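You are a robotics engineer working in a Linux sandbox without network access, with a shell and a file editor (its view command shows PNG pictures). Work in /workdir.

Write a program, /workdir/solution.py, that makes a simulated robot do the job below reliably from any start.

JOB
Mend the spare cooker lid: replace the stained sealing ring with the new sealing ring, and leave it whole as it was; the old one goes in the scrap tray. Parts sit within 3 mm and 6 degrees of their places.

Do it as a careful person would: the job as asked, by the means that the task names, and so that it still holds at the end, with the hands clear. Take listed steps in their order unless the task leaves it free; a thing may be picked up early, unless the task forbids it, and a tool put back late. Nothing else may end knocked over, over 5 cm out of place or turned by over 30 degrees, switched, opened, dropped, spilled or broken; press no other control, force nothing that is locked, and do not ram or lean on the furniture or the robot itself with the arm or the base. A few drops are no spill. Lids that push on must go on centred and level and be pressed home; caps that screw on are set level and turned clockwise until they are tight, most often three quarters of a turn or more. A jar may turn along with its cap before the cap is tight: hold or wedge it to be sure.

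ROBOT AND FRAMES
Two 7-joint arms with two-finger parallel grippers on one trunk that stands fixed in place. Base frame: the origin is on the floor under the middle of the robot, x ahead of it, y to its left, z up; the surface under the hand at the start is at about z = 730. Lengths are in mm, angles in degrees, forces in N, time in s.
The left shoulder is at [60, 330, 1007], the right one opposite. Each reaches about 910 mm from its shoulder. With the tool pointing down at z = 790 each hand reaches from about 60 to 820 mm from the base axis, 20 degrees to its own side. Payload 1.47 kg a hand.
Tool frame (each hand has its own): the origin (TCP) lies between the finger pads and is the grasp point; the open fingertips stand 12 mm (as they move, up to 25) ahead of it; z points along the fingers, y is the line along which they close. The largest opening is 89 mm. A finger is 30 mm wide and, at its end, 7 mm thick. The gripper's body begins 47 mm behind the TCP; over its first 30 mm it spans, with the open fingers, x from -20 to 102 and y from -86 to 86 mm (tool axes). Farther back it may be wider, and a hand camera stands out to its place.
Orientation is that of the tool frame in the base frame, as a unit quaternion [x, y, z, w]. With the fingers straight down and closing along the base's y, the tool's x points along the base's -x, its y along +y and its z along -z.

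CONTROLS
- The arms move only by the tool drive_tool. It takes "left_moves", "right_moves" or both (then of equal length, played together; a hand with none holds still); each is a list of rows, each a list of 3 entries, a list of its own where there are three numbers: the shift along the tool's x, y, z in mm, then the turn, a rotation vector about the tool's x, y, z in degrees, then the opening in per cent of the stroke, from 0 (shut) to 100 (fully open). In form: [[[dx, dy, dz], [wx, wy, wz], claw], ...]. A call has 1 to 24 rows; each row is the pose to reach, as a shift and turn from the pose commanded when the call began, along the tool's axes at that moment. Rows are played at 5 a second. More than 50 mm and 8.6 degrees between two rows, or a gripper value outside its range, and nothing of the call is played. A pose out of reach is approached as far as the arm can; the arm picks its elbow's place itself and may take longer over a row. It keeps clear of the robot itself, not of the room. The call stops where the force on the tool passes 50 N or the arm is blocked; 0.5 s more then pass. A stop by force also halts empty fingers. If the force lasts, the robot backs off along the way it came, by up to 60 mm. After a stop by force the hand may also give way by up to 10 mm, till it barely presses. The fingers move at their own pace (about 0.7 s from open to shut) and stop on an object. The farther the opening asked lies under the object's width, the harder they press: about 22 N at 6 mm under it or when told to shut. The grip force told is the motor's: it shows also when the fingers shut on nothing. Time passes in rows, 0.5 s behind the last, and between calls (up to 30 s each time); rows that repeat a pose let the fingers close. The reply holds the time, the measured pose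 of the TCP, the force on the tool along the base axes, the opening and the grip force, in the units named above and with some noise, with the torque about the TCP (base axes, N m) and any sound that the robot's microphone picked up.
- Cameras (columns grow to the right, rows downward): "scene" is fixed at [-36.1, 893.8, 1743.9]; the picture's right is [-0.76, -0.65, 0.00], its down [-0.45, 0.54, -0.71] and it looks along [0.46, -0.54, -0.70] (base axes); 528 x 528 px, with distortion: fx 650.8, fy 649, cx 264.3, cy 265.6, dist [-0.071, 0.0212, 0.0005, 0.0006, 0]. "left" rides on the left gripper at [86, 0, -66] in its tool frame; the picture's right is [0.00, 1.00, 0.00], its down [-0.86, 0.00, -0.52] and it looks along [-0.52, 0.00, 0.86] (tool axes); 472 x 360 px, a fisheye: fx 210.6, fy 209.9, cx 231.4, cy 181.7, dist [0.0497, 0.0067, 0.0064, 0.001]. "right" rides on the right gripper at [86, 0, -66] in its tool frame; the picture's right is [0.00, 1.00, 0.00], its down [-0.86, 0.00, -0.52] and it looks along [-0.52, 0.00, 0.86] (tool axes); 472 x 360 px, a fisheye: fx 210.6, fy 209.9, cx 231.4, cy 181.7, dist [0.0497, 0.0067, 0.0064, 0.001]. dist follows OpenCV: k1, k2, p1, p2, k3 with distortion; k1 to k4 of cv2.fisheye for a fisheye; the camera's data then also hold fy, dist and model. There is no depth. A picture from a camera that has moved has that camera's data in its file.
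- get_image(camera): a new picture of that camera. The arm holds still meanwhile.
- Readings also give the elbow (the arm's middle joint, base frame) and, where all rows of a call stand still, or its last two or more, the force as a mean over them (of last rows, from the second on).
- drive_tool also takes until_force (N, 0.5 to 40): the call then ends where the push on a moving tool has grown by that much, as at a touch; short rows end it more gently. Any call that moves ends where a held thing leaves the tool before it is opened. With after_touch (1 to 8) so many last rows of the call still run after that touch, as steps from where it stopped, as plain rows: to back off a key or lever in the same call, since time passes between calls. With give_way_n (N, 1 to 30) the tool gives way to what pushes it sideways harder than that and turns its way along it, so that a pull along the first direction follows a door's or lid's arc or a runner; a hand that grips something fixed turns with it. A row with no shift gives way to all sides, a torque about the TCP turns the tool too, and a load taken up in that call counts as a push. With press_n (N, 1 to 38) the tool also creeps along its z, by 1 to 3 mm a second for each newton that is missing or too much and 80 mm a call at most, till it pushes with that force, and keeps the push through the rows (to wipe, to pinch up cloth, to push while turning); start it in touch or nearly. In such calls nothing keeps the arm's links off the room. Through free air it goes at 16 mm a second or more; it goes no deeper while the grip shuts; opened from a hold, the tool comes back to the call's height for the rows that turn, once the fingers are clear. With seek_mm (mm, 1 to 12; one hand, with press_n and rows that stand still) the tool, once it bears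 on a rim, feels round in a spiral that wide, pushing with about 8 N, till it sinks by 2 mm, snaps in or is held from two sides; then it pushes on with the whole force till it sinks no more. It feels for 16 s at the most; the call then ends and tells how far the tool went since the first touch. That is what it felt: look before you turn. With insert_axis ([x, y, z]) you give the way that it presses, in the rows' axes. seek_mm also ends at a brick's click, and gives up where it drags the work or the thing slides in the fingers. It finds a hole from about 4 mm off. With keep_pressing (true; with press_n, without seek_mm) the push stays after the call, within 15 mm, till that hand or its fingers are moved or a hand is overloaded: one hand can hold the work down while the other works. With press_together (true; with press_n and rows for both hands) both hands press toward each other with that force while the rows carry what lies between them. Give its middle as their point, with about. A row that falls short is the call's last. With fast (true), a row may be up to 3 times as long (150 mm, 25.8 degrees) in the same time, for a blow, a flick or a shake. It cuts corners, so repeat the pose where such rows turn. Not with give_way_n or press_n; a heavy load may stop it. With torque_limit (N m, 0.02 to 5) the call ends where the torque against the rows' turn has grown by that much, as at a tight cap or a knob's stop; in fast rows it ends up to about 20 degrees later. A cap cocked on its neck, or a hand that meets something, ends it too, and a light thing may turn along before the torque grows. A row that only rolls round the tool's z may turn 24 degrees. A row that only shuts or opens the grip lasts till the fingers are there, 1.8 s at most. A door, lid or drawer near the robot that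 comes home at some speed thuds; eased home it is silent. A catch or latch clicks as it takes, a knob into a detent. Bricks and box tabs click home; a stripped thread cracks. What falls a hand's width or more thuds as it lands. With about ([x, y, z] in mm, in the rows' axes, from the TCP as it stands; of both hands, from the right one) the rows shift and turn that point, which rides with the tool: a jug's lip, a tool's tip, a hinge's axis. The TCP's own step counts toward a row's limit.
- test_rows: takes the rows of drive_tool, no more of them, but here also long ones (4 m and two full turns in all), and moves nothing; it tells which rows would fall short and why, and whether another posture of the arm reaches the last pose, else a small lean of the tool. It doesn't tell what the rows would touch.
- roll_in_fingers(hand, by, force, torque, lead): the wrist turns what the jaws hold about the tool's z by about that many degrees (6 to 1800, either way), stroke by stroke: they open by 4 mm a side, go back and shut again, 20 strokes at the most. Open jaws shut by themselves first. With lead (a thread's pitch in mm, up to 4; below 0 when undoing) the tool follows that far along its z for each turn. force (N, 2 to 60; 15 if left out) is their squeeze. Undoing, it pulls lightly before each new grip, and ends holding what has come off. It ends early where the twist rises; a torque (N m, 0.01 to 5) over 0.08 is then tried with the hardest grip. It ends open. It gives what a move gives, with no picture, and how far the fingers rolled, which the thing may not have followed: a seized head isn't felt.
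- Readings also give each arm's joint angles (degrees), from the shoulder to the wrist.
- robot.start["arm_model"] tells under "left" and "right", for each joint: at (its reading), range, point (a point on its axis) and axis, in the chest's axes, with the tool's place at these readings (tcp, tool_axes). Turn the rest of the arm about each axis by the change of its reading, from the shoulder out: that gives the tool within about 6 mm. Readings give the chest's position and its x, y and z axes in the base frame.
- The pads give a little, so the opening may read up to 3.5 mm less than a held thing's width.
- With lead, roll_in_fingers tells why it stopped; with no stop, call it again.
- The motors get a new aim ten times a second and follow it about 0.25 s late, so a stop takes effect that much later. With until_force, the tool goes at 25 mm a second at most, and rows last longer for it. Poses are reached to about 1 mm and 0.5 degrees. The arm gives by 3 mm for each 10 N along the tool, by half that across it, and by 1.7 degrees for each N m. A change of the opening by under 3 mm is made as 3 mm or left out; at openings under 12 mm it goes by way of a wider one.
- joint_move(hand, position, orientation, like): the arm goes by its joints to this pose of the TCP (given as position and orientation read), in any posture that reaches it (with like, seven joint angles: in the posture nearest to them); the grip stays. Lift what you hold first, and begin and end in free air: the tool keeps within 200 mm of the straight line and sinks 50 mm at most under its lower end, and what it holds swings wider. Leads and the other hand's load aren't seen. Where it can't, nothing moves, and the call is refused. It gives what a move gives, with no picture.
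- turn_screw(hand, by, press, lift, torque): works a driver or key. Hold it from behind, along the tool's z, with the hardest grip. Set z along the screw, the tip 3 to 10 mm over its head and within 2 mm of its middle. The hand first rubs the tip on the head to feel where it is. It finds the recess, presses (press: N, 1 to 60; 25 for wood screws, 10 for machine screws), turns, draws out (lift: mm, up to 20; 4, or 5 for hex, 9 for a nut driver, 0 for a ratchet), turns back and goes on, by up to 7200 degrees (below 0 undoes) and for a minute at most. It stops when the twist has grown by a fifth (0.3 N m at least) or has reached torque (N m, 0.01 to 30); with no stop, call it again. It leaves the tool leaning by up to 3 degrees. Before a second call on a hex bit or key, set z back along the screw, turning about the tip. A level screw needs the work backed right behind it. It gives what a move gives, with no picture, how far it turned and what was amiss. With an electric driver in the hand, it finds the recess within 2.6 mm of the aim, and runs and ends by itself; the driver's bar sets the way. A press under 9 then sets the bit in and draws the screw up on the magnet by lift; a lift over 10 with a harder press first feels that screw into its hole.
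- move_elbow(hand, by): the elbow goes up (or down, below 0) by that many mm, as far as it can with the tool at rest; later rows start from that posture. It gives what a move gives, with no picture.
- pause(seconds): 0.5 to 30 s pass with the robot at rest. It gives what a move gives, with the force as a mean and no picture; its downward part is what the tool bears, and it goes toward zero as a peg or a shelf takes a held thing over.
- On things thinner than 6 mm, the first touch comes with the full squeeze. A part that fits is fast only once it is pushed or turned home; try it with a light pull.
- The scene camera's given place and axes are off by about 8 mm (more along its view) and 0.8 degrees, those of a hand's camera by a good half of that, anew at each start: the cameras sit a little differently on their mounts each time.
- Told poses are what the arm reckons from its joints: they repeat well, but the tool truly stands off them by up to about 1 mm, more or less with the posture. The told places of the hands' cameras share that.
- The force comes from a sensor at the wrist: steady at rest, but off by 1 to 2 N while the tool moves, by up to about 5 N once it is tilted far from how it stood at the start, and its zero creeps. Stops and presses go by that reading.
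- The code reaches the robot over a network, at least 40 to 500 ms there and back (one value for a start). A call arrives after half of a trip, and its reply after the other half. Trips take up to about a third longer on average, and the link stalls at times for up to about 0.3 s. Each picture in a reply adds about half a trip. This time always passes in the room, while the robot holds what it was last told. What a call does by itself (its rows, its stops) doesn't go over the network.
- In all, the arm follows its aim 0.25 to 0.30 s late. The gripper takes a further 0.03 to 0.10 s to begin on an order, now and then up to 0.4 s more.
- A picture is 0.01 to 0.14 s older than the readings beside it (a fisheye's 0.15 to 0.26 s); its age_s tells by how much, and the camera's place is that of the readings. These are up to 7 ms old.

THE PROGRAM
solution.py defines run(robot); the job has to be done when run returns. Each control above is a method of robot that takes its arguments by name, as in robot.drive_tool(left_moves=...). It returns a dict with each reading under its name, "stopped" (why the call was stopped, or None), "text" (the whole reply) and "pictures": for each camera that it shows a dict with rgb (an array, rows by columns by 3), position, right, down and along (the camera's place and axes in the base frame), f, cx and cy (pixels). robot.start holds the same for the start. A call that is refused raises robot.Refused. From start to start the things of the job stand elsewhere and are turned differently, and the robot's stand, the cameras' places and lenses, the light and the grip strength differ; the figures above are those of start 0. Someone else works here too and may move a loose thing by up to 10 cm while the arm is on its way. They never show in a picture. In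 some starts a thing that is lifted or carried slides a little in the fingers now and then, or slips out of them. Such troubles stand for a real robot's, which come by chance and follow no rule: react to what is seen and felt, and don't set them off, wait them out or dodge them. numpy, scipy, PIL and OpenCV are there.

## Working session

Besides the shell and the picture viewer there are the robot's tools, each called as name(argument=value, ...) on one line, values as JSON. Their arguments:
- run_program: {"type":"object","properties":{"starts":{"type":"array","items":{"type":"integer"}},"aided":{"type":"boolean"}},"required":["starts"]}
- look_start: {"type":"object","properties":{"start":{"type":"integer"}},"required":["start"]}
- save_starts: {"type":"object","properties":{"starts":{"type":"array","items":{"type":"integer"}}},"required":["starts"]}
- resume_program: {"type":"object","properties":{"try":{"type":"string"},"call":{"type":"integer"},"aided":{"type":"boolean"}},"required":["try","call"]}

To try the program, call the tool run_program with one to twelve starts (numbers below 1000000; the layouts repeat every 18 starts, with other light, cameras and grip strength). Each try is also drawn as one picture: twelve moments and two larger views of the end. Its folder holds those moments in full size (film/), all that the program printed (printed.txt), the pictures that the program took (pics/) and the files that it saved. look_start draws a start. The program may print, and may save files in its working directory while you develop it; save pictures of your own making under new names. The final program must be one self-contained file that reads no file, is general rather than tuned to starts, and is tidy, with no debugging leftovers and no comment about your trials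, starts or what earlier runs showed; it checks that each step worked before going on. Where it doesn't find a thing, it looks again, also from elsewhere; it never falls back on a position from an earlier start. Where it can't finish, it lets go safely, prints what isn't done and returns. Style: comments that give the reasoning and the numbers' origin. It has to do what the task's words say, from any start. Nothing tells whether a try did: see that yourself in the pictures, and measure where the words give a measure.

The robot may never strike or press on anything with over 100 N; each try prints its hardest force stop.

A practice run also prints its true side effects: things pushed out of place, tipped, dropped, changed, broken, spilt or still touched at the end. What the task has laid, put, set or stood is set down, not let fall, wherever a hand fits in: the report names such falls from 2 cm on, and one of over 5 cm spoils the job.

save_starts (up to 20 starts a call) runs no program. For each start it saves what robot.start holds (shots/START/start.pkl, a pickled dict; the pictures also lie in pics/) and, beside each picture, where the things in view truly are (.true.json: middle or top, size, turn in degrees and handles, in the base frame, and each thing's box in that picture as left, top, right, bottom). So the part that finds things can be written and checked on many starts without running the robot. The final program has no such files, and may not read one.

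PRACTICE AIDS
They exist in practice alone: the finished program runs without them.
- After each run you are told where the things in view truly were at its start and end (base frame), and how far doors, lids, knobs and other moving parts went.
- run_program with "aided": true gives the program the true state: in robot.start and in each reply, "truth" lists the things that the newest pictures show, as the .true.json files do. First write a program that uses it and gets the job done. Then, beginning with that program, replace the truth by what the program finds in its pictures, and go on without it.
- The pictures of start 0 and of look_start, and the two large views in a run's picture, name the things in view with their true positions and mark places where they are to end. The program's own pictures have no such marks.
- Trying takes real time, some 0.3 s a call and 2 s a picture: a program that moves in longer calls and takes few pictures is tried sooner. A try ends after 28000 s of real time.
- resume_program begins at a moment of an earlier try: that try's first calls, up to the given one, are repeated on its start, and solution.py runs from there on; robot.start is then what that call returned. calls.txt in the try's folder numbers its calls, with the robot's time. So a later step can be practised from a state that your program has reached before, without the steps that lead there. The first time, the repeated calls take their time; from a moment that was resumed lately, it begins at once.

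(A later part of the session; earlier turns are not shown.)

```bash
cd /workdir && wc -l src/*.py && cat src/a_vision.py
```

```text
  476 src/a_vision.py
  155 src/b_arm.py
  155 src/c_bench.py
  664 src/d_job.py
 1450 total
"""Mend the spare cooker lid: swap its stained sealing ring for the new one.

The lid lies inside up. Its ring is held down by the liner plate, and the plate by three caps that click onto
pins. So the caps and the plate are parked on the table, the stained ring goes to the scrap tray, and the new
ring, the plate and the caps go on in the order that the card behind the lid shows.

Everything is found with the hand cameras, by fitting the outline of a part to the edges in a picture. A part is
looked at just before it is gripped, in the hand just before it is set, and after it has been let go. Whenever
that look, the grip or the force disagrees with the plan, the part is searched for and the step begins anew.

Lengths are in mm, angles in degrees, forces in N. A pose is a 4 x 4 matrix in the base frame.
"""
import copy
import math

import cv2
import numpy as np
from scipy.spatial.transform import Rotation

# ---------------------------------------------------------------------------------------------------------------
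# The parts. Sizes are measured with the hand cameras and the fingertips. Each part's own origin is the middle of
# its underside; that of the lid lies on the table, under its centre pin.
# ---------------------------------------------------------------------------------------------------------------
TITLES = {'lid': 'lid', 'tray': 'scrap tray', 'old': 'stained ring', 'new': 'new ring', 'plate': 'liner plate',
          'black': 'retaining cap', 'vent': 'vent shield', 'orange': 'float valve cap'}
CAPS = {'orange': (8, 16), 'vent': (15, 19), 'black': (13, 20)}  # radius, height
BORE = {'orange': 3.5, 'vent': 7, 'black': 5}  # radius of the hole in a cap's underside
RINGS = ('old', 'new')
VENT, FLOAT = (0, 56), (40, -40)  # where the vent pipe and the float pin stand in the lid
SEATS = {'old': (0, 0, 58), 'new': (0, 0, 58), 'plate': (0, 0, 74),
         'black': (0, 0, 93), 'vent': (*VENT, 77), 'orange': (*FLOAT, 77)}
PIN = {'old': 8, 'new': 8, 'plate': 32, 'black': 13, 'vent': 13, 'orange': 10}  # height of its guide over a seat
WIDTH = {'old': 12, 'new': 12, 'plate': 34, 'black': 26, 'vent': 30, 'orange': 16}  # where the fingers take it
COLOUR = {'lid': 'metal', 'tray': 'red', 'old': 'brown', 'new': 'blue', 'plate': 'metal',
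          'black': 'black', 'vent': 'metal', 'orange': 'orange'}
# Bodies as hollow cylinders: inner radius, outer radius, bottom, top, x, y. The tray's are square.
SOLIDS = {'lid': [(0, 120, 0, 58, 0, 0), (113, 120, 58, 65, 0, 0), (83, 86, 58, 66, 0, 0),
                  (0, 11, 58, 74, 0, 0), (0, 4, 74, 106, 0, 0), (0, 9, 58, 74, *VENT), (0, 6, 74, 90, *VENT),
                  (0, 6, 58, 74, *FLOAT), (0, 3, 74, 87, *FLOAT)],
          'tray': [(0, 114, 0, 4, 0, 0), (110, 114, 4, 20, 0, 0)],
          'plate': [(0, 94, 0, 3, 0, 0), (0, 17, 3, 19, 0, 0)],
          **{name: [(88, 100, 0, 16, 0, 0)] for name in RINGS},
          **{name: [(0, r, 0, h, 0, 0)] for name, (r, h) in CAPS.items()}}
TABLE_Z = 730.0  # the task's "about"; a touch of the lid gives the true height
STROKE = 88.8    # the opening that 100 per cent gives

UP = np.array([0.0, 0.0, 1.0])


class Mishap(Exception):
    """A step did not go as planned; it can be tried again."""


class GiveUp(Exception):
    """The job can't be finished."""


# ---------------------------------------------------------------------------------------------------------------
# Geometry
# ---------------------------------------------------------------------------------------------------------------
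def unit(v):
    return v / (np.linalg.norm(v, axis=-1, keepdims=True) + 1e-12)


def wrap(angle):
    return (angle + 180) % 360 - 180


def turn(vector):
    """Rotation matrix of a rotation vector."""
    return cv2.Rodrigues(np.radians(np.asarray(vector, float)))[0]


def rotvec(matrix):
    return Rotation.from_matrix(matrix).as_rotvec(degrees=True)


def pose(position=(0, 0, 0), axes=np.eye(3)):
    T = np.eye(4)
    T[:3, :3], T[:3, 3] = axes, position
    return T


def inv(T):
    return np.linalg.inv(T)


def apply(T, points):
    """Points moved by a pose, or by each of a stack of poses."""
    shift = T[..., None, :3, 3] if T.ndim > 2 else T[:3, 3]
    return np.asarray(points, float) @ np.swapaxes(T[..., :3, :3], -1, -2) + shift


def nudged(T, step):
    """T shifted by step[:3] and turned about its own origin by step[3:6], both in the base axes."""
    return pose(T[:3, 3] + step[:3], turn(step[3:6]) @ T[:3, :3])


def raised(T, by):
    return pose(by * UP) @ T


def spun(T, angle):
    """T turned about its own z."""
    return T @ pose(axes=turn(angle * UP))


def apart(A, B):
    return float(np.linalg.norm(A[:3, 3] - B[:3, 3]))


def azimuth(v):
    return math.degrees(math.atan2(v[1], v[0]))


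def tilt(T):
    return math.degrees(math.acos(np.clip(T[2, 2], -1, 1)))


def levelled(T, z):
    """T stood upright at height z."""
    swing = unit(np.cross(T[:3, 2], UP)) * tilt(T)
    return pose([*T[:2, 3], z], turn(swing) @ T[:3, :3])


def circle(count):
    a = (np.arange(count) + 0.5) * 2 * np.pi / count
    return np.stack([np.cos(a), np.sin(a), 0 * a], -1)


def box(xs, ys, zs):
    return np.array([[x, y, z] for x in xs for y in ys for z in zs], float)


def fingertip(opening):
    """How far the fingertips stand ahead of the TCP (felt on the table); the linkage swings them forward."""
    return float(np.interp(opening, [0, 20, 40, 60, 89], [24.8, 25.8, 24.5, 21.5, 12.8]))


def middle(name, T):
    return apply(T, SOLIDS[name][0][3] / 2 * UP)


def lumps(name):
    """The part as convex heaps of points, in its own frame."""
    if name == 'tray':
        return [box((-114, 0, 114), (-114, 0, 114), (0, 20))]
    rim, heaps = circle(36), []
    for inner, outer, low, high, x, y in SOLIDS[name]:
        radii = np.linspace(inner, outer, 2 + (outer - inner) // 14)  # close enough not to miss a pin
        points = np.stack([r * rim + [x, y, z] for r in radii for z in (low, high)], 1)
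        pieces = [points[[i - 1, i]] for i in range(36)] if name in RINGS else [points]
        heaps += [piece.reshape(-1, 3) for piece in pieces]
    return heaps


# ---------------------------------------------------------------------------------------------------------------
# Pictures
# ---------------------------------------------------------------------------------------------------------------
# Hues as (log R/G, log G/B) less the table's, and how far they spread. Taking the table's off removes the
# camera's colour cast, and ratios don't change with the light or in a shadow.
HUES = {'table': (0.0, 0.0, 0.12), 'metal': (-0.17, -0.31, 0.17), 'orange': (0.47, 0.40, 0.28),
        'red': (0.68, -0.22, 0.30)}
WOOD = (0.15, 0.29)  # the table's own hue under a neutral light


def ramp(value, zero, one):
    return np.clip((value - zero) / (one - zero), 0, 1)


class View:
    """A picture of a hand camera, with the pose that it was taken from."""

    def __init__(self, picture, tool, mount, opening):
        self.lens, self.tool, self.camera = picture, tool, tool @ mount
        rgb = picture['rgb'].astype(np.float32)
        self.root = np.sqrt(cv2.GaussianBlur(rgb, (0, 0), 0.6) + 8)  # the root evens out the grain
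        soft = np.log(cv2.GaussianBlur(rgb, (0, 0), 0.8) + 3)
        self.light = np.exp(soft.mean(-1))
        self.clear = self.past_fingers(opening)
        hue = np.stack([soft[..., 0] - soft[..., 1], soft[..., 1] - soft[..., 2]], -1)
        seen = hue[(self.clear > 0) & (self.light > 40) & (rgb.max(-1) < 245)]
        wood = np.float32(WOOD)
        for width in (0.14, 0.1, 0.07, 0.07):  # close in on the commonest hue near it
            near = seen[np.linalg.norm(seen - wood, axis=1) < width]
            if len(near) > 500:
                wood = np.median(near, 0)
        self.hue, self.maps = hue - wood, {}

    @property
    def eye(self):
        return self.camera[:3, 3]

    def project(self, points):
        """Pixels of points, by OpenCV's fisheye model."""
        q = (points - self.eye) @ self.camera[:3, :3]
        r = np.hypot(q[..., 0], q[..., 1]) + 1e-9
        a = np.minimum(np.arctan2(r, q[..., 2]), 1.6)
        lens, k, a2 = self.lens, self.lens['dist'], a * a
        scale = a * (1 + a2 * (k[0] + a2 * (k[1] + a2 * (k[2] + a2 * k[3])))) / r
        return q[..., :2] * scale[..., None] * [lens['f'], lens['fy']] + [lens['cx'], lens['cy']]

    def blot(self, mask, points):
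        cv2.fillConvexPoly(mask, cv2.convexHull(np.round(self.project(points)).astype(np.int32)), 0)

    def past_fingers(self, opening):
        """Mask of the pixels that show the room: inside the image circle, past the housing and the fingers."""
        mask = np.zeros(self.light.shape, np.float32)
        cv2.circle(mask, (int(self.lens['cx']), int(self.lens['cy'])), int(1.17 * self.lens['f']), 1, -1)
        mask[:3], mask[-48:], mask[:, :3], mask[:, -3:] = 0, 0, 0, 0
        half, tip = opening / 2, fingertip(opening)
        pad = np.vstack([box((-16, 16), (half - 0.5, half + 8), [tip + 1]),
                         box((-16, 16), (half - 0.5, half + 15), [tip - 40])])
        link = np.vstack([box((-16, 16), (half + 2, half + 22), [tip - 36]),
                          box((-16, 16), (half + 2, half / 2 + 58), [-52])])
        for side in (-1, 1):
            for piece in (pad, link):
                self.blot(mask, apply(self.tool, piece * [1, side, 1]))
        return mask

    def without(self, things):
        """The view with these things (name: pose) masked out, as they hide what is behind them."""
        view, free = copy.copy(self), np.ones_like(self.clear)
        for name, T in things.items():
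            for heap in lumps(name):
                self.blot(free, apply(T, heap))
        view.clear = self.clear * cv2.erode(free, np.ones((5, 5), np.uint8))
        return view

    def in_tool(self):
        """The view in the tool's frame, for a thing in the hand."""
        view = copy.copy(self)
        view.tool, view.camera = pose(), inv(self.tool) @ self.camera
        return view

    def like(self, colour):
        """How well each pixel fits a colour, from 0 to 1."""
        if colour not in self.maps:
            if colour in HUES:
                *hue, width = HUES[colour]
                value = ramp(np.linalg.norm(self.hue - np.float32(hue), axis=-1) / width, 1.33, 0.67)
            elif colour == 'blue':  # by the lack of red alone, which holds where the picture is overexposed
                value = ramp(self.hue[..., 0], -0.26, -0.36)
            elif colour == 'ruby':  # the float pin, from its dark side to its highlight
                value = ramp(self.hue[..., 0], 0.05, 0.3)
            elif colour == 'black':  # its top is a dark grey; its wall takes the table's hue, at under half the light
                light = self.against(self.clear)
                value = np.maximum(self.like('metal') * ramp(light, 0.95, 0.72), ramp(light, 0.6, 0.45))
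            elif colour == 'brown':  # the stained ring has nearly the table's hue, but is darker
                value = ramp(np.linalg.norm(self.hue - np.float32([0.08, 0.03]), axis=-1), 0.27, 0.17)
                value *= 0.4 + 0.6 * ramp(self.against(self.like('table') * self.clear), 0.95, 0.75)
            else:
                value = np.ones_like(self.light)
            self.maps[colour] = value.astype(np.float32)
        return self.maps[colour]

    def against(self, weight):
        """Each pixel's brightness against a weighted mean of its surroundings."""
        small = [cv2.resize(m, None, fx=0.125, fy=0.125, interpolation=cv2.INTER_AREA)
                 for m in (weight * self.light, weight)]
        total, count = (cv2.GaussianBlur(m, (0, 0), 5) for m in small)
        overall = (total.sum() + 1) / (count.sum() + 0.01)
        return self.light / cv2.resize((total + 0.01 * overall) / (count + 0.01), self.light.shape[::-1])

    @staticmethod
    def sample(image, pixels):
        flat = pixels.reshape(-1, 2).astype(np.float32)
        rows = np.resize(flat, (len(flat) // 512 + 1, 512, 2))  # remap wants a map of picture size
        values = cv2.remap(image, rows, None, cv2.INTER_LINEAR).reshape(-1, *image.shape[2:])
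        return values[:len(flat)].reshape(pixels.shape[:-1] + image.shape[2:])

    def match(self, T, curve, reach):
        """For each visible point of a curve, the best edge within reach (pixels) across it.

        Returns the points, the normals and the edges' places in the picture, and the trust in each edge."""
        points, along, outward, cue = curve
        here, ahead, beside = self.project(apply(T, [points, points + 0.1 * along, points + 0.1 * outward]))
        normal = unit((ahead - here)[:, ::-1] * [1, -1])
        normal *= np.sign(((beside - here) * normal).sum(1))[:, None]
        visible = self.sample(self.clear, here[:, None] + normal[:, None] * [[-1.5], [1.5]]).min(1) > 0.99
        points, here, normal = points[visible], here[visible], normal[visible]
        steps = np.arange(-reach - 2, reach + 2.1, 0.5)
        line = here[:, None] + steps[:, None] * normal[:, None]
        colour = self.sample(self.root, line)
        if cue == 'groove':  # a dark line: darker than both its sides
            grey = colour.sum(-1)
            left, right = grey[:, :-6], grey[:, 6:]
            strength = np.minimum(left, right) / 4 + (left + right) / 8 - grey[:, 3:-3] / 2
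            suits = np.ones_like(strength)
        else:  # a step, the better for having the part's colour inside and another outside
            strength = np.linalg.norm(colour[:, 4:-2] - colour[:, 2:-4], axis=-1)
            alike = self.sample(self.like(cue), line)
            suits = (0.15 + 0.85 * alike[:, :-6]) * (1 - 0.7 * alike[:, 6:] * (cue != 'any'))
        inner, offsets = strength[:, 1:-1], steps[4:-4]
        peak = (inner >= strength[:, :-2]) & (inner > strength[:, 2:]) & (inner > 0.22)  # over the grain
        merit = peak * np.minimum(inner, 2) * suits[:, 1:-1] / (1 + (offsets / reach) ** 2)
        merit *= self.sample(self.clear, line[:, 4:-4]) > 0.99
        rows, best = np.arange(len(points)), merit.argmax(1)
        a, b, c = (strength[rows, best + i] for i in range(3))
        offset = offsets[best] + np.clip(0.25 * (c - a) / (np.abs(2 * b - a - c) + 1e-6), -0.25, 0.25)
        return points, normal, here + normal * offset[:, None], np.minimum(merit[rows, best] / 0.4, 1)


# ---------------------------------------------------------------------------------------------------------------
# Outlines, and fitting them. A curve is: points, their tangents, their outward directions, and a cue (the colour
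# inside it). An outline is a function that gives a part's curves as seen from an eye, all in the part's frame.
# ---------------------------------------------------------------------------------------------------------------
def hoop(r, z, count, cue, centre=(0, 0)):
    radial = circle(count)
    return r * radial + [*centre, z], np.cross(UP, radial), radial, cue


def silhouette(eye, profile, count, cue, sides=0, corners=None):
    """The contour of a turned body with a convex profile of (radius, height) corners."""
    profile, radial, pieces = np.array(profile, float), circle(count), []
    normals = unit((np.roll(profile, -1, 0) - profile)[:, ::-1] * [1, -1])
    for i, (r, z) in enumerate(profile):  # a corner is on the contour where just one of its faces looks at the eye
        if r > 0 and (corners is None or i in corners):
            points = r * radial + z * UP
            a, b = (n[0] * radial + n[1] * UP for n in (normals[i - 1], normals[i]))
            on = ((eye - points) * a).sum(1) * ((eye - points) * b).sum(1) < 0
            pieces.append((points[on], np.cross(UP, radial)[on], (a + b)[on]))
    r, distance = profile[:, 0].max(), math.hypot(*eye[:2])
    if sides and distance > 2.5 * r:  # the two straight flanks
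        z = np.linspace(*profile[profile[:, 0] == r, 1], sides + 2)[1:-1, None]
        for sign in (-1, 1):
            a = math.atan2(eye[1], eye[0]) + sign * math.acos(r / distance)
            out = np.tile([math.cos(a), math.sin(a), 0], (sides, 1))
            pieces.append((r * out + z * UP, np.tile(UP, (sides, 1)), out))
    return (*map(np.vstack, zip(*pieces)), cue)


def plate_holes(eye):
    return [hoop(7.1, 3, 24, 'any', VENT), hoop(4.3, 3, 16, 'any', FLOAT)]


def outline(name):
    def cap(eye):
        r, h = CAPS[name]
        profile = [(0, 0), (r, 0), (r, h - 2), (r - 0.6, h - 0.6), (r - 2, h), (0, h)]  # the top is rounded off
        curves = [silhouette(eye, profile, 40, 'any' if name == 'vent' else COLOUR[name], sides=5)]
        if name == 'vent' and not 0 < eye[2] < h:  # it mirrors what is around it; the rim of an end shows better
            points, along, out, _ = hoop(r - 1.7, h, 40, 'any') if eye[2] > 0 else hoop(r - 0.3, 0, 40, 'any')
            near = ((eye - points) * out).sum(1) > 0
            curves.append((points[near], along[near], out[near], 'any'))
        return curves

    def ring(eye):
        return [silhouette(eye, [(88, 0), (100, 0), (100, 16), (88, 16)], 120, COLOUR[name]),
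                hoop(94, 16, 120, 'groove')]

    def plate(eye):
        return [silhouette(eye, [(0, 0), (94.2, 0), (94.2, 3), (0, 3)], 120, 'metal'), hoop(5, 19, 16, 'any')]

    def tray(eye):
        pieces, t = [], np.linspace(-95, 95, 25)[:, None]
        for out in ([1, 0, 0], [0, 1, 0], [-1, 0, 0], [0, -1, 0]):
            along, z = np.cross(UP, out), 1 if eye @ out > 113.5 else 19
            pieces.append((113.5 * np.array(out) + t * along + z * UP, along + 0 * t, out + 0 * t))
        return [(*map(np.vstack, zip(*pieces)), 'red')]

    def lid(eye):
        points, along, out, cue = hoop(120.2, 65, 160, 'metal')
        top = ((eye - points) * out).sum(1) < 15  # elsewhere the outer wall shows below the rim
        return [(points[top], along[top], out[top], cue)]

    return cap if name in CAPS else ring if name in RINGS else {'plate': plate, 'tray': tray, 'lid': lid}[name]


def float_ball(eye):
    """The red ball that tops the float pin, in the lid's frame; its lower side merges with the stem."""
    centre = np.array([*FLOAT, 84.0])
    sight = unit(centre - eye)
    across = unit(np.cross(sight, UP + [0, 1e-3, 0]))
    out = circle(20)[:, :2] @ [across, np.cross(across, sight)]
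    out = out[out[:, 2] > -0.25]
    return [(centre + 3.1 * out, np.cross(sight, out), out, 'ruby')]


def vent_bore(eye):
    return [hoop(2, 90, 14, 'any', VENT)]


PIN_MARKS = {'orange': float_ball, 'vent': vent_bore}


def whole_plate(eye):
    return outline('plate')(eye) + plate_holes(eye)


def ring_top(name):
    """A ring in the lid: the wall and the rim hide its lower edges."""
    return lambda eye: [hoop(94, 16, 120, 'groove'),
                        silhouette(eye, [(88, 0), (100, 0), (100, 16), (88, 16)], 120, COLOUR[name], corners=(2, 3))]


def placed(shape, at):
    """An outline moved to a place in another part's frame."""
    return lambda eye: [(points + at, *rest) for points, *rest in shape(eye - np.array(at))]


def joined(*shapes):
    return lambda eye: [curve for shape in shapes for curve in shape(eye)]


def edges(views, shape, T, reach):
    return [[np.concatenate(column) for column in
             zip(*(view.match(T, curve, reach) for curve in shape(apply(inv(T), view.eye))))] for view in views]


def misses(views, found, T):
    """How far the outline at T lies off the edges found for it, in pixels."""
    return np.concatenate([((view.project(apply(T, points)) - edge) * normal).sum(1)
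                           for view, (points, normal, edge, _) in zip(views, found)])


def share(views, shape, T, least=0.12):
    """The share of the visible outline that has an edge within 0.9 pixels.

    Where less than the least part of the outline is in view, the rest of that part counts as not found."""
    found = edges(views, shape, T, 1.5)
    trust = np.concatenate([f[3] for f in found])
    whole = sum(len(curve[0]) for view in views for curve in shape(apply(inv(T), view.eye)))
    return float(np.sum(trust * (np.abs(misses(views, found, T)) < 0.9)) / max(len(trust), least * whole, 8))


def fit(views, shape, T, spread, reach=6, remount=False):
    """The pose near T at which an outline lies on the edges in the views.

    spread tells how far T may be off (shifts, then turns; 0 holds it). Edges are sought within a reach that
    shrinks from round to round, and those that disagree with the rest lose their weight. With remount, the
    views' camera is moved on its mount as well; the task gives about 4 mm and 0.5 degrees for that."""
    spread = np.array([*spread, *([4, 4, 4, 0.6, 0.6, 0.6] if remount else [])], float)
    free, x = np.flatnonzero(spread), np.zeros(len(spread))
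    cameras = [view.camera for view in views]

    def state(x):
        if remount:
            for view, camera in zip(views, cameras):
                view.camera = camera @ nudged(pose(), x[6:])
        return nudged(T, x)

    for reach in [r for r in (24, 16, 12, 9, 6, 4, 3, 2, 1.5, 1.5) if r <= reach]:
        found = edges(views, shape, state(x), reach)
        trust = np.concatenate([f[3] for f in found])
        miss = misses(views, found, state(x))
        slopes = np.stack([misses(views, found, state(x + 0.01 * np.eye(len(x))[i])) - miss for i in free], 1) * 100
        step = np.zeros(len(free))
        for scale in (1.0, 0.7, 0.5, 0.4):
            weight = trust / (1 + ((miss + slopes @ step) / (scale * reach)) ** 2) ** 2
            step = -np.linalg.solve(slopes.T @ (slopes * weight[:, None]) + np.diag(spread[free] ** -2),
                                    slopes.T @ (weight * miss) + x[free] / spread[free] ** 2)
        x[free] += step
    return state(x)


def best_spin(views, shape, T, angles):
    """T turned about its axis by whichever of the angles puts most of the outline on edges."""
    return max((spun(T, angle) for angle in angles), key=lambda S: share(views, shape, S))


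def best_fit(views, shape, starts, spread, reaches, least=0.12):
    """The best of the fits from several starts, and its share."""
    fits = [fit(views, shape, T, spread, reach) for T in starts for reach in reaches]
    return max(((T, share(views, shape, T, least)) for T in fits), key=lambda found: found[1])


def hollowness(views, name, T):
    """How much darker the middle of a cap's underside is than the rest of it, in the views that face it."""
    darker = []
    for view in views:
        if unit(view.eye - T[:3, 3]) @ T[:3, 2] < -0.4:
            bore, face = (view.sample(view.light, view.project(apply(T, r * circle(12))))
                          for r in (0.5 * BORE[name], (BORE[name] + CAPS[name][0]) / 2))
            darker.append(1 - np.median(bore) / np.median(face))
    return np.mean(darker) if darker else 0.0
```

```bash
cd /workdir && cat src/b_arm.py src/c_bench.py
```

```text
# ---------------------------------------------------------------------------------------------------------------
# The arms
# ---------------------------------------------------------------------------------------------------------------
FLIP = np.diag([1.0, -1.0, -1.0])  # fingers down, the camera's side toward +x


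def aimed(heading, lean=0.0):
    """Tool axes with the camera's side toward heading; lean tips the fingers toward that side."""
    return turn(heading * UP) @ turn([0, -lean, 0]) @ FLIP


def backed(T, by):
    return T @ pose([0, 0, -by])


def hand_points(opening):
    """Points on the fingers (thicker behind the tip), the body and the wrist, in the tool's frame."""
    half, tip, xs = opening / 2, fingertip(opening), np.linspace(-15, 15, 5)
    finger = np.vstack([box(xs, (half, half + 7), tip - np.array([0, 6, 12])),
                        box(xs, (half, half + 12), tip - np.array([18, 27])),
                        box(xs[::2], (half, half + 22), tip - np.array([37, 50]))])
    body = np.vstack([box(np.linspace(-20, 102, 7), np.linspace(-86, 86, 9), [-47]),
                      box((-45, 0, 45), (-60, 0, 60), (-100, -160)), box((-70, 0, 70), (-65, 0, 65), [-247])])
    return np.vstack([finger, finger * [1, -1, 1], body])


class Arm:
    def __init__(self, robot, side):
        self.robot, self.side, self.reading = robot, side, robot.start
        self.sign = 1 if side == 'left' else -1
        self.shoulder = np.array(robot.start['chest position'], float) + [60, 330 * self.sign, 0]
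        self.aim, self.opening = self.tool, STROKE
        picture = robot.start['pictures'][side]
        left, _, right = np.linalg.svd(np.array([picture['right'], picture['down'], picture['along']], float).T)
        self.mount = inv(self.tool) @ pose(picture['position'], left @ right)  # the camera in the tool's frame
        self.first_view = View(picture, self.tool, self.mount, self.width)
        # Out of the other arm's way: on its own side, and higher than the other's wrist ever gets.
        self.rest = pose(self.shoulder + [290, 0, 210], aimed(-15 * self.sign))

    @property
    def tool(self):
        quaternion = self.reading[self.side + '_orientation']
        return pose(self.reading[self.side + '_position'], Rotation.from_quat(quaternion).as_matrix())

    @property
    def width(self):
        return self.reading[self.side + '_gripper_width']

    @property
    def force(self):
        return np.array(self.reading[self.side + '_wrist_force'], float)

    def bearing(self, T):
        return np.degrees(np.arctan2(T[..., 1, 3] - self.shoulder[1], T[..., 0, 3] - self.shoulder[0]))

    def twist(self, T):
        """How far the camera's side is turned from straight out: about the last joint's angle."""
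        return wrap(np.degrees(np.arctan2(T[..., 0, 1], -T[..., 1, 1])) - self.bearing(T))

    def stretch(self, T):
        """Distance from shoulder to wrist; by the arm model that is 247 behind the TCP and 76 aside, 649 at most."""
        wrist = T[..., :3, 3] - 247 * T[..., :3, 2] - self.shoulder
        along = (wrist * T[..., :3, 2]).sum(-1)
        return np.hypot(np.sqrt((wrist * wrist).sum(-1) - along ** 2) - 76, along)

    def strain(self, T):
        """Cost of tool poses. Far out, close in or twisted far, the elbow swings aside, where a wall may stand."""
        stretch, twist = self.stretch(T), np.abs(self.twist(T))
        out = np.linalg.norm(T[..., :2, 3] - 247 * T[..., :2, 2] - self.shoulder[:2], axis=-1)
        cost = (twist / 100) ** 2 + 4 * ramp(stretch, 600, 630) ** 2 + 4 * ramp(out, 320, 180) ** 2
        return np.where((stretch > 630) | (twist > 120) | (out < 170), np.inf, cost)

    def reachable(self, T, point, limit):
        """T leant outward about a point, as far as it takes to bring the stretch under the limit."""
        across = turn(self.bearing(pose(point)) * UP) @ [0, -1, 0]
        leant = [pose(point, turn(lean * across)) @ pose(-point) @ T for lean in range(0, 46, 2)]
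        return next((S for S in leant if self.stretch(S) < limit), leant[-1])

    def line(self, start, end, step):
        """Poses from start to end, step apart at most; the hand turns the way that keeps its twist small."""
        ends = []
        for T in (start, end):
            heading = self.bearing(T) + self.twist(T)
            ends.append(np.array([*T[:3, 3], *rotvec(turn(-heading * UP) @ T[:3, :3] @ FLIP), heading]))
        change = ends[1] - ends[0]
        degrees = np.linalg.norm(change[3:6]) + abs(change[6])
        count = max(1, math.ceil(np.linalg.norm(change[:3]) / step), math.ceil(degrees / min(7.5, step / 4 + 1)))
        states = [ends[0] + change * (i + 1) / count for i in range(count)]
        return [pose(s[:3], turn(s[6] * UP) @ turn(s[3:6]) @ FLIP) for s in states]

    def call(self, control, **arguments):
        try:
            self.reading = getattr(self.robot, control)(**arguments)
        except self.robot.Refused as refusal:
            raise Mishap(f'refused: {refusal}') from refusal
        return self.reading['stopped']

    def play(self, poses, **options):
        """Drive through poses. Returns why the robot stopped short, or None."""
        for i in range(0, len(poses), 24):
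            batch = poses[i:i + 24]
            steps = [inv(self.aim) @ T for T in batch]
            rows = [[s[:3, 3].tolist(), rotvec(s[:3, :3]).tolist(), 100 * self.opening / STROKE] for s in steps]
            stopped = self.call('drive_tool', **{self.side + '_moves': rows}, **options)
            off = np.r_[self.tool[:3, 3] - batch[-1][:3, 3], rotvec(self.tool[:3, :3] @ batch[-1][:3, :3].T)]
            astray = np.abs(off).max()
            if astray > 5 and not stopped and 'out of reach' in self.reading['text']:
                stopped = 'the arm fell short'
            # Rows count from the pose last commanded; a part of the reading keeps that reckoning from drifting.
            self.aim = self.tool if stopped or astray > 2 else nudged(batch[-1], 0.3 * off)
            if stopped:
                return stopped
        return None

    def go(self, *goals, step=20.0):
        """Move through free air, and come to rest."""
        poses = []
        for goal in goals:
            poses += self.line(poses[-1] if poses else self.aim, goal, step)
        stopped = self.play(poses + poses[-1:])
        if stopped or np.linalg.norm(self.force) > 9:  # the reading is off by 5 at most
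            raise Mishap(stopped or 'the hand met something')

    def feel(self, goal, force, step):
        """Move until the push has grown by force. True at a touch. A stop takes 0.25 s: short steps are gentle."""
        rows = self.line(self.aim, goal, step)
        return self.play(rows + rows[-1:], until_force=force) is not None

    def push(self, force):
        """Press down on what is touched. The arm yields by 0.7 mm a newton, and by 0.29 of that outward."""
        inward = unit((self.shoulder - self.aim[:3, 3]) * [1, 1, 0])
        self.feel(pose(25 * (0.29 * inward - UP)) @ self.aim, force, 1.15)

    def seek(self):
        """Feel round for a hole, with less force than it takes to shift the lid."""
        self.play([self.aim] * 2, press_n=7, seek_mm=4, insert_axis=(-self.aim[2, :3]).tolist())

    def jaws(self, opening):
        self.opening = min(opening, STROKE)
        self.play([self.aim] * 2)

    def look(self):
        return View(self.robot.get_image(camera=self.side)['pictures'][self.side], self.tool, self.mount, self.width)

    def unwind(self):
        """Go to rest by the joints, so that the elbow is up and the last joint in the middle of its range."""
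        try:
            self.call('joint_move', hand=self.side, position=self.rest[:3, 3].tolist(),
                      orientation=Rotation.from_matrix(self.rest[:3, :3]).as_quat().tolist(),
                      like=[0, -28, 0, 101, 0, 107, -14])  # by the arm model, the posture with the elbow on top
            self.aim = self.tool
        except Mishap:
            self.go(self.rest)


# ---------------------------------------------------------------------------------------------------------------
# What is known about the table and the things on it
# ---------------------------------------------------------------------------------------------------------------
def ground(cell):
    """A grid over all that the arms can reach, as points at height 0."""
    x, y = np.meshgrid(np.arange(120.0, 1000, cell), np.arange(-720.0, 720, cell), indexing='ij')
    return np.stack([x, y, 0 * x], -1)


CELL = 5.0
GROUND = ground(CELL)


def lookup(chart, points):
    cells = np.round((points[..., :2] - GROUND[0, 0, :2]) / CELL).astype(int)
    return chart[np.clip(cells[..., 0], 0, chart.shape[0] - 1), np.clip(cells[..., 1], 0, chart.shape[1] - 1)]


def room_in(mask):
    """Each cell's distance to the nearest cell outside the mask."""
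    return cv2.distanceTransform(mask.astype(np.uint8), cv2.DIST_L2, 5) * CELL


class Bench:
    def __init__(self):
        self.table = TABLE_Z
        self.loose = {}      # name: pose, of the lid and of all that is not on it
        self.seated = {'old', 'plate', 'black', 'vent', 'orange'}
        self.room = np.full(GROUND.shape[:2], 999.0)     # to the table's edge or a foreign thing
        self.headroom = np.full(GROUND.shape[:2], 999.0)  # to what may be tall: the card, a wall, the next table

    def seat(self, name):
        return self.loose['lid'] @ pose(SEATS[name])

    def remove(self, name):
        self.seated.discard(name)
        self.loose.pop(name, None)

    def things(self, but=()):
        known = {**self.loose, **{name: self.seat(name) for name in self.seated if 'lid' in self.loose}}
        return {name: T for name, T in known.items() if name not in but}

    def lid_outline(self):
        """The rim gives the lid's middle; the caps, or else their bare pins, give its turn as well."""
        shapes = [outline('lid'), placed(outline('orange'), SEATS['orange']) if 'orange' in self.seated else float_ball]
        if 'black' in self.seated:
            shapes.append(placed(outline('black'), SEATS['black']))
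        if 'vent' not in self.seated:
            shapes.append(vent_bore)
        return joined(*shapes)

    def distance(self, points, but=()):
        """From each point to the nearest known body; below 0 inside one."""
        nearest = points[..., 2] - self.table
        for name, T in self.things(but).items():
            p = apply(inv(T), points)
            for inner, outer, low, high, x, y in SOLIDS[name]:
                r = np.abs(p[..., :2]).max(-1) if name == 'tray' else np.hypot(p[..., 0] - x, p[..., 1] - y)
                side = np.maximum(inner - r, r - outer) if inner else r - outer
                over = np.maximum(low - p[..., 2], p[..., 2] - high)
                outside = np.hypot(np.maximum(side, 0), np.maximum(over, 0))
                nearest = np.minimum(nearest, outside + np.minimum(np.maximum(side, over), 0))
        return nearest

    def footprints(self, but=()):
        mask = np.zeros(GROUND.shape[:2], np.uint8)
        for name, T in self.things(but).items():
            cells = (apply(T, np.vstack(lumps(name)))[:, :2] - GROUND[0, 0, :2]) / CELL
            cv2.fillConvexPoly(mask, cv2.convexHull(np.round(cells[:, ::-1]).astype(np.int32)), 1)
        return mask > 0

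    def chart(self, views):
        """Map the table: the views vote on each cell, as far as the known things don't hide it."""
        points, bare, other = GROUND + self.table * UP, 0, 0
        for view in views:
            view = view.without(self.things())
            pixels = view.project(points)
            steep = unit(view.eye - points)[..., 2]
            weight = view.sample(view.clear, pixels) * steep ** 2 * (steep > 0.35)
            wood = view.sample(view.like('table'), pixels)
            bare, other = bare + weight * wood, other + weight * (1 - wood)
        speck = np.ones((3, 3), np.uint8)
        top = cv2.morphologyEx(((bare > other) | self.footprints()).astype(np.uint8), cv2.MORPH_OPEN, speck)
        labels = cv2.connectedComponents(top)[1]
        cells = np.argwhere(labels == lookup(labels, self.loose['lid'][:3, 3]))
        hull = cv2.fillConvexPoly(np.zeros_like(top), cv2.convexHull(cells[:, ::-1].astype(np.int32)), 1) > 0
        # Right beside the known things the votes are mixed by their rims and by the lid's stand.
        foreign = (other > bare) & (room_in(~self.footprints()) > 25)
        foreign = cv2.morphologyEx(foreign.astype(np.uint8), cv2.MORPH_OPEN, speck) > 0
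        self.room = room_in(hull & ~foreign)
        gap = np.maximum.accumulate(hull[::-1])[::-1] & (GROUND[..., 0] < GROUND[hull][:, 0].min() + 40)
        self.headroom = room_in((self.room > 0) | gap)  # between the robot and the table nothing stands

    def parking_costs(self, name, taken=()):
        """For each cell: a part is best near the lid, clear of the rest, and well off the edge, as caps can roll."""
        radius = SOLIDS[name][0][1]
        edge, beside = self.room - radius, room_in(~self.footprints(but=[name])) - radius
        for T, other in taken:
            beside = np.minimum(beside, np.linalg.norm(GROUND[..., :2] - T[:2, 3], axis=-1) - other - radius)
        way = np.linalg.norm(GROUND[..., :2] - self.loose['lid'][:2, 3], axis=-1)
        # The hand's body stands out by 102 and must pass beside the lid; a finger needs 25 beside a cap.
        wanted = (110, 55, 205) if name in CAPS else (40, 30, 0)
        cost = way / 100 + 2 * ramp(edge, wanted[0], 0) ** 2 + 6 * ramp(beside, wanted[1], 0) ** 2
        return np.where((edge > 8) & (beside > 8) & (way > wanted[2]), cost, np.inf)

    def free_spot(self, name, arm, taken=()):
        """The best place to park a part, turned like the lid."""
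        tools = np.tile(pose(axes=FLIP), (*GROUND.shape[:2], 1, 1))
        tools[..., :3, 3] = GROUND + (self.table + 30) * UP
        cost = self.parking_costs(name, taken) + arm.strain(tools) - (arm.twist(tools) / 100) ** 2
        if not np.isfinite(cost.min()):
            raise GiveUp(f'there is no room on the table for the {TITLES[name]}')
        return pose(GROUND.reshape(-1, 3)[cost.argmin()] + self.table * UP, self.loose['lid'][:3, :3])

    def blobs(self, name, view, colour, level, allowed):
        """Places on a level over the table where the view has a colour in the part's form, the best first."""
        cell, (_, radius, _, top, _, _) = (2.5 if name in CAPS else 6.0), SOLIDS[name][0]
        points = ground(cell) + (self.table + level) * UP
        pixels = view.project(points + (top / 2 if name in CAPS else top) * UP)
        seen = (view.sample(view.clear, pixels) * (unit(view.eye - points)[..., 2] > 0.45)).astype(np.float32)
        alike = view.sample(view.like(colour), pixels) * seen
        span = np.arange(-int((radius + 32) / cell), int((radius + 32) / cell) + 1) * cell
        r = np.hypot(*np.meshgrid(span, span))
        if name in CAPS:
            inside, around = r < 0.8 * radius, (r > radius + 9) & (r < radius + 16)
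        elif name in RINGS:
            inside, around = np.abs(r - 94) < 7, np.abs(np.abs(r - 94) - 22) < 7
        else:
            inside, around = r < radius - 4, (r > radius + 10) & (r < radius + 30)
        own, own_seen, rest, rest_seen = (cv2.filter2D(image, -1, (kernel / kernel.sum()).astype(np.float32))
                                          for kernel in (inside, around) for image in (alike, seen))
        score = (own / (own_seen + 0.1) - rest / (rest_seen + 0.01)) * allowed(points)
        found = []
        while len(found) < (4 if name in CAPS else 2) and score.max() > 0.15:
            found.append(points.reshape(-1, 3)[score.argmax()])
            score[np.linalg.norm(points - found[-1], axis=-1) < max(16, radius / 2)] = 0
        return found

    def guesses(self, name, view):
        """Places where a thing may stand, going by its colour: on the table, or fallen on or against the lid."""
        def on_table(points):  # past the task's reach of 820 stand the card and a table with lids of its own
            return (lookup(self.room, points) > 15) & (np.linalg.norm(points[..., :2], axis=-1) < 820)

        def on_lid(points):
            return np.linalg.norm((points - self.loose['lid'][:3, 3])[..., :2], axis=-1) < 118

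        if name not in SEATS or 'lid' not in self.loose:
            return self.blobs(name, view, COLOUR[name], 0, on_table)
        if name in CAPS:
            found = self.blobs(name, view.without(self.things(but=['tray'])), COLOUR[name], 0, on_table)
        else:
            found = [guess for level in (0, 35, 70) for guess in self.blobs(name, view, COLOUR[name], level, on_table)]
        return found + [self.seat(name)[:3, 3]]
```

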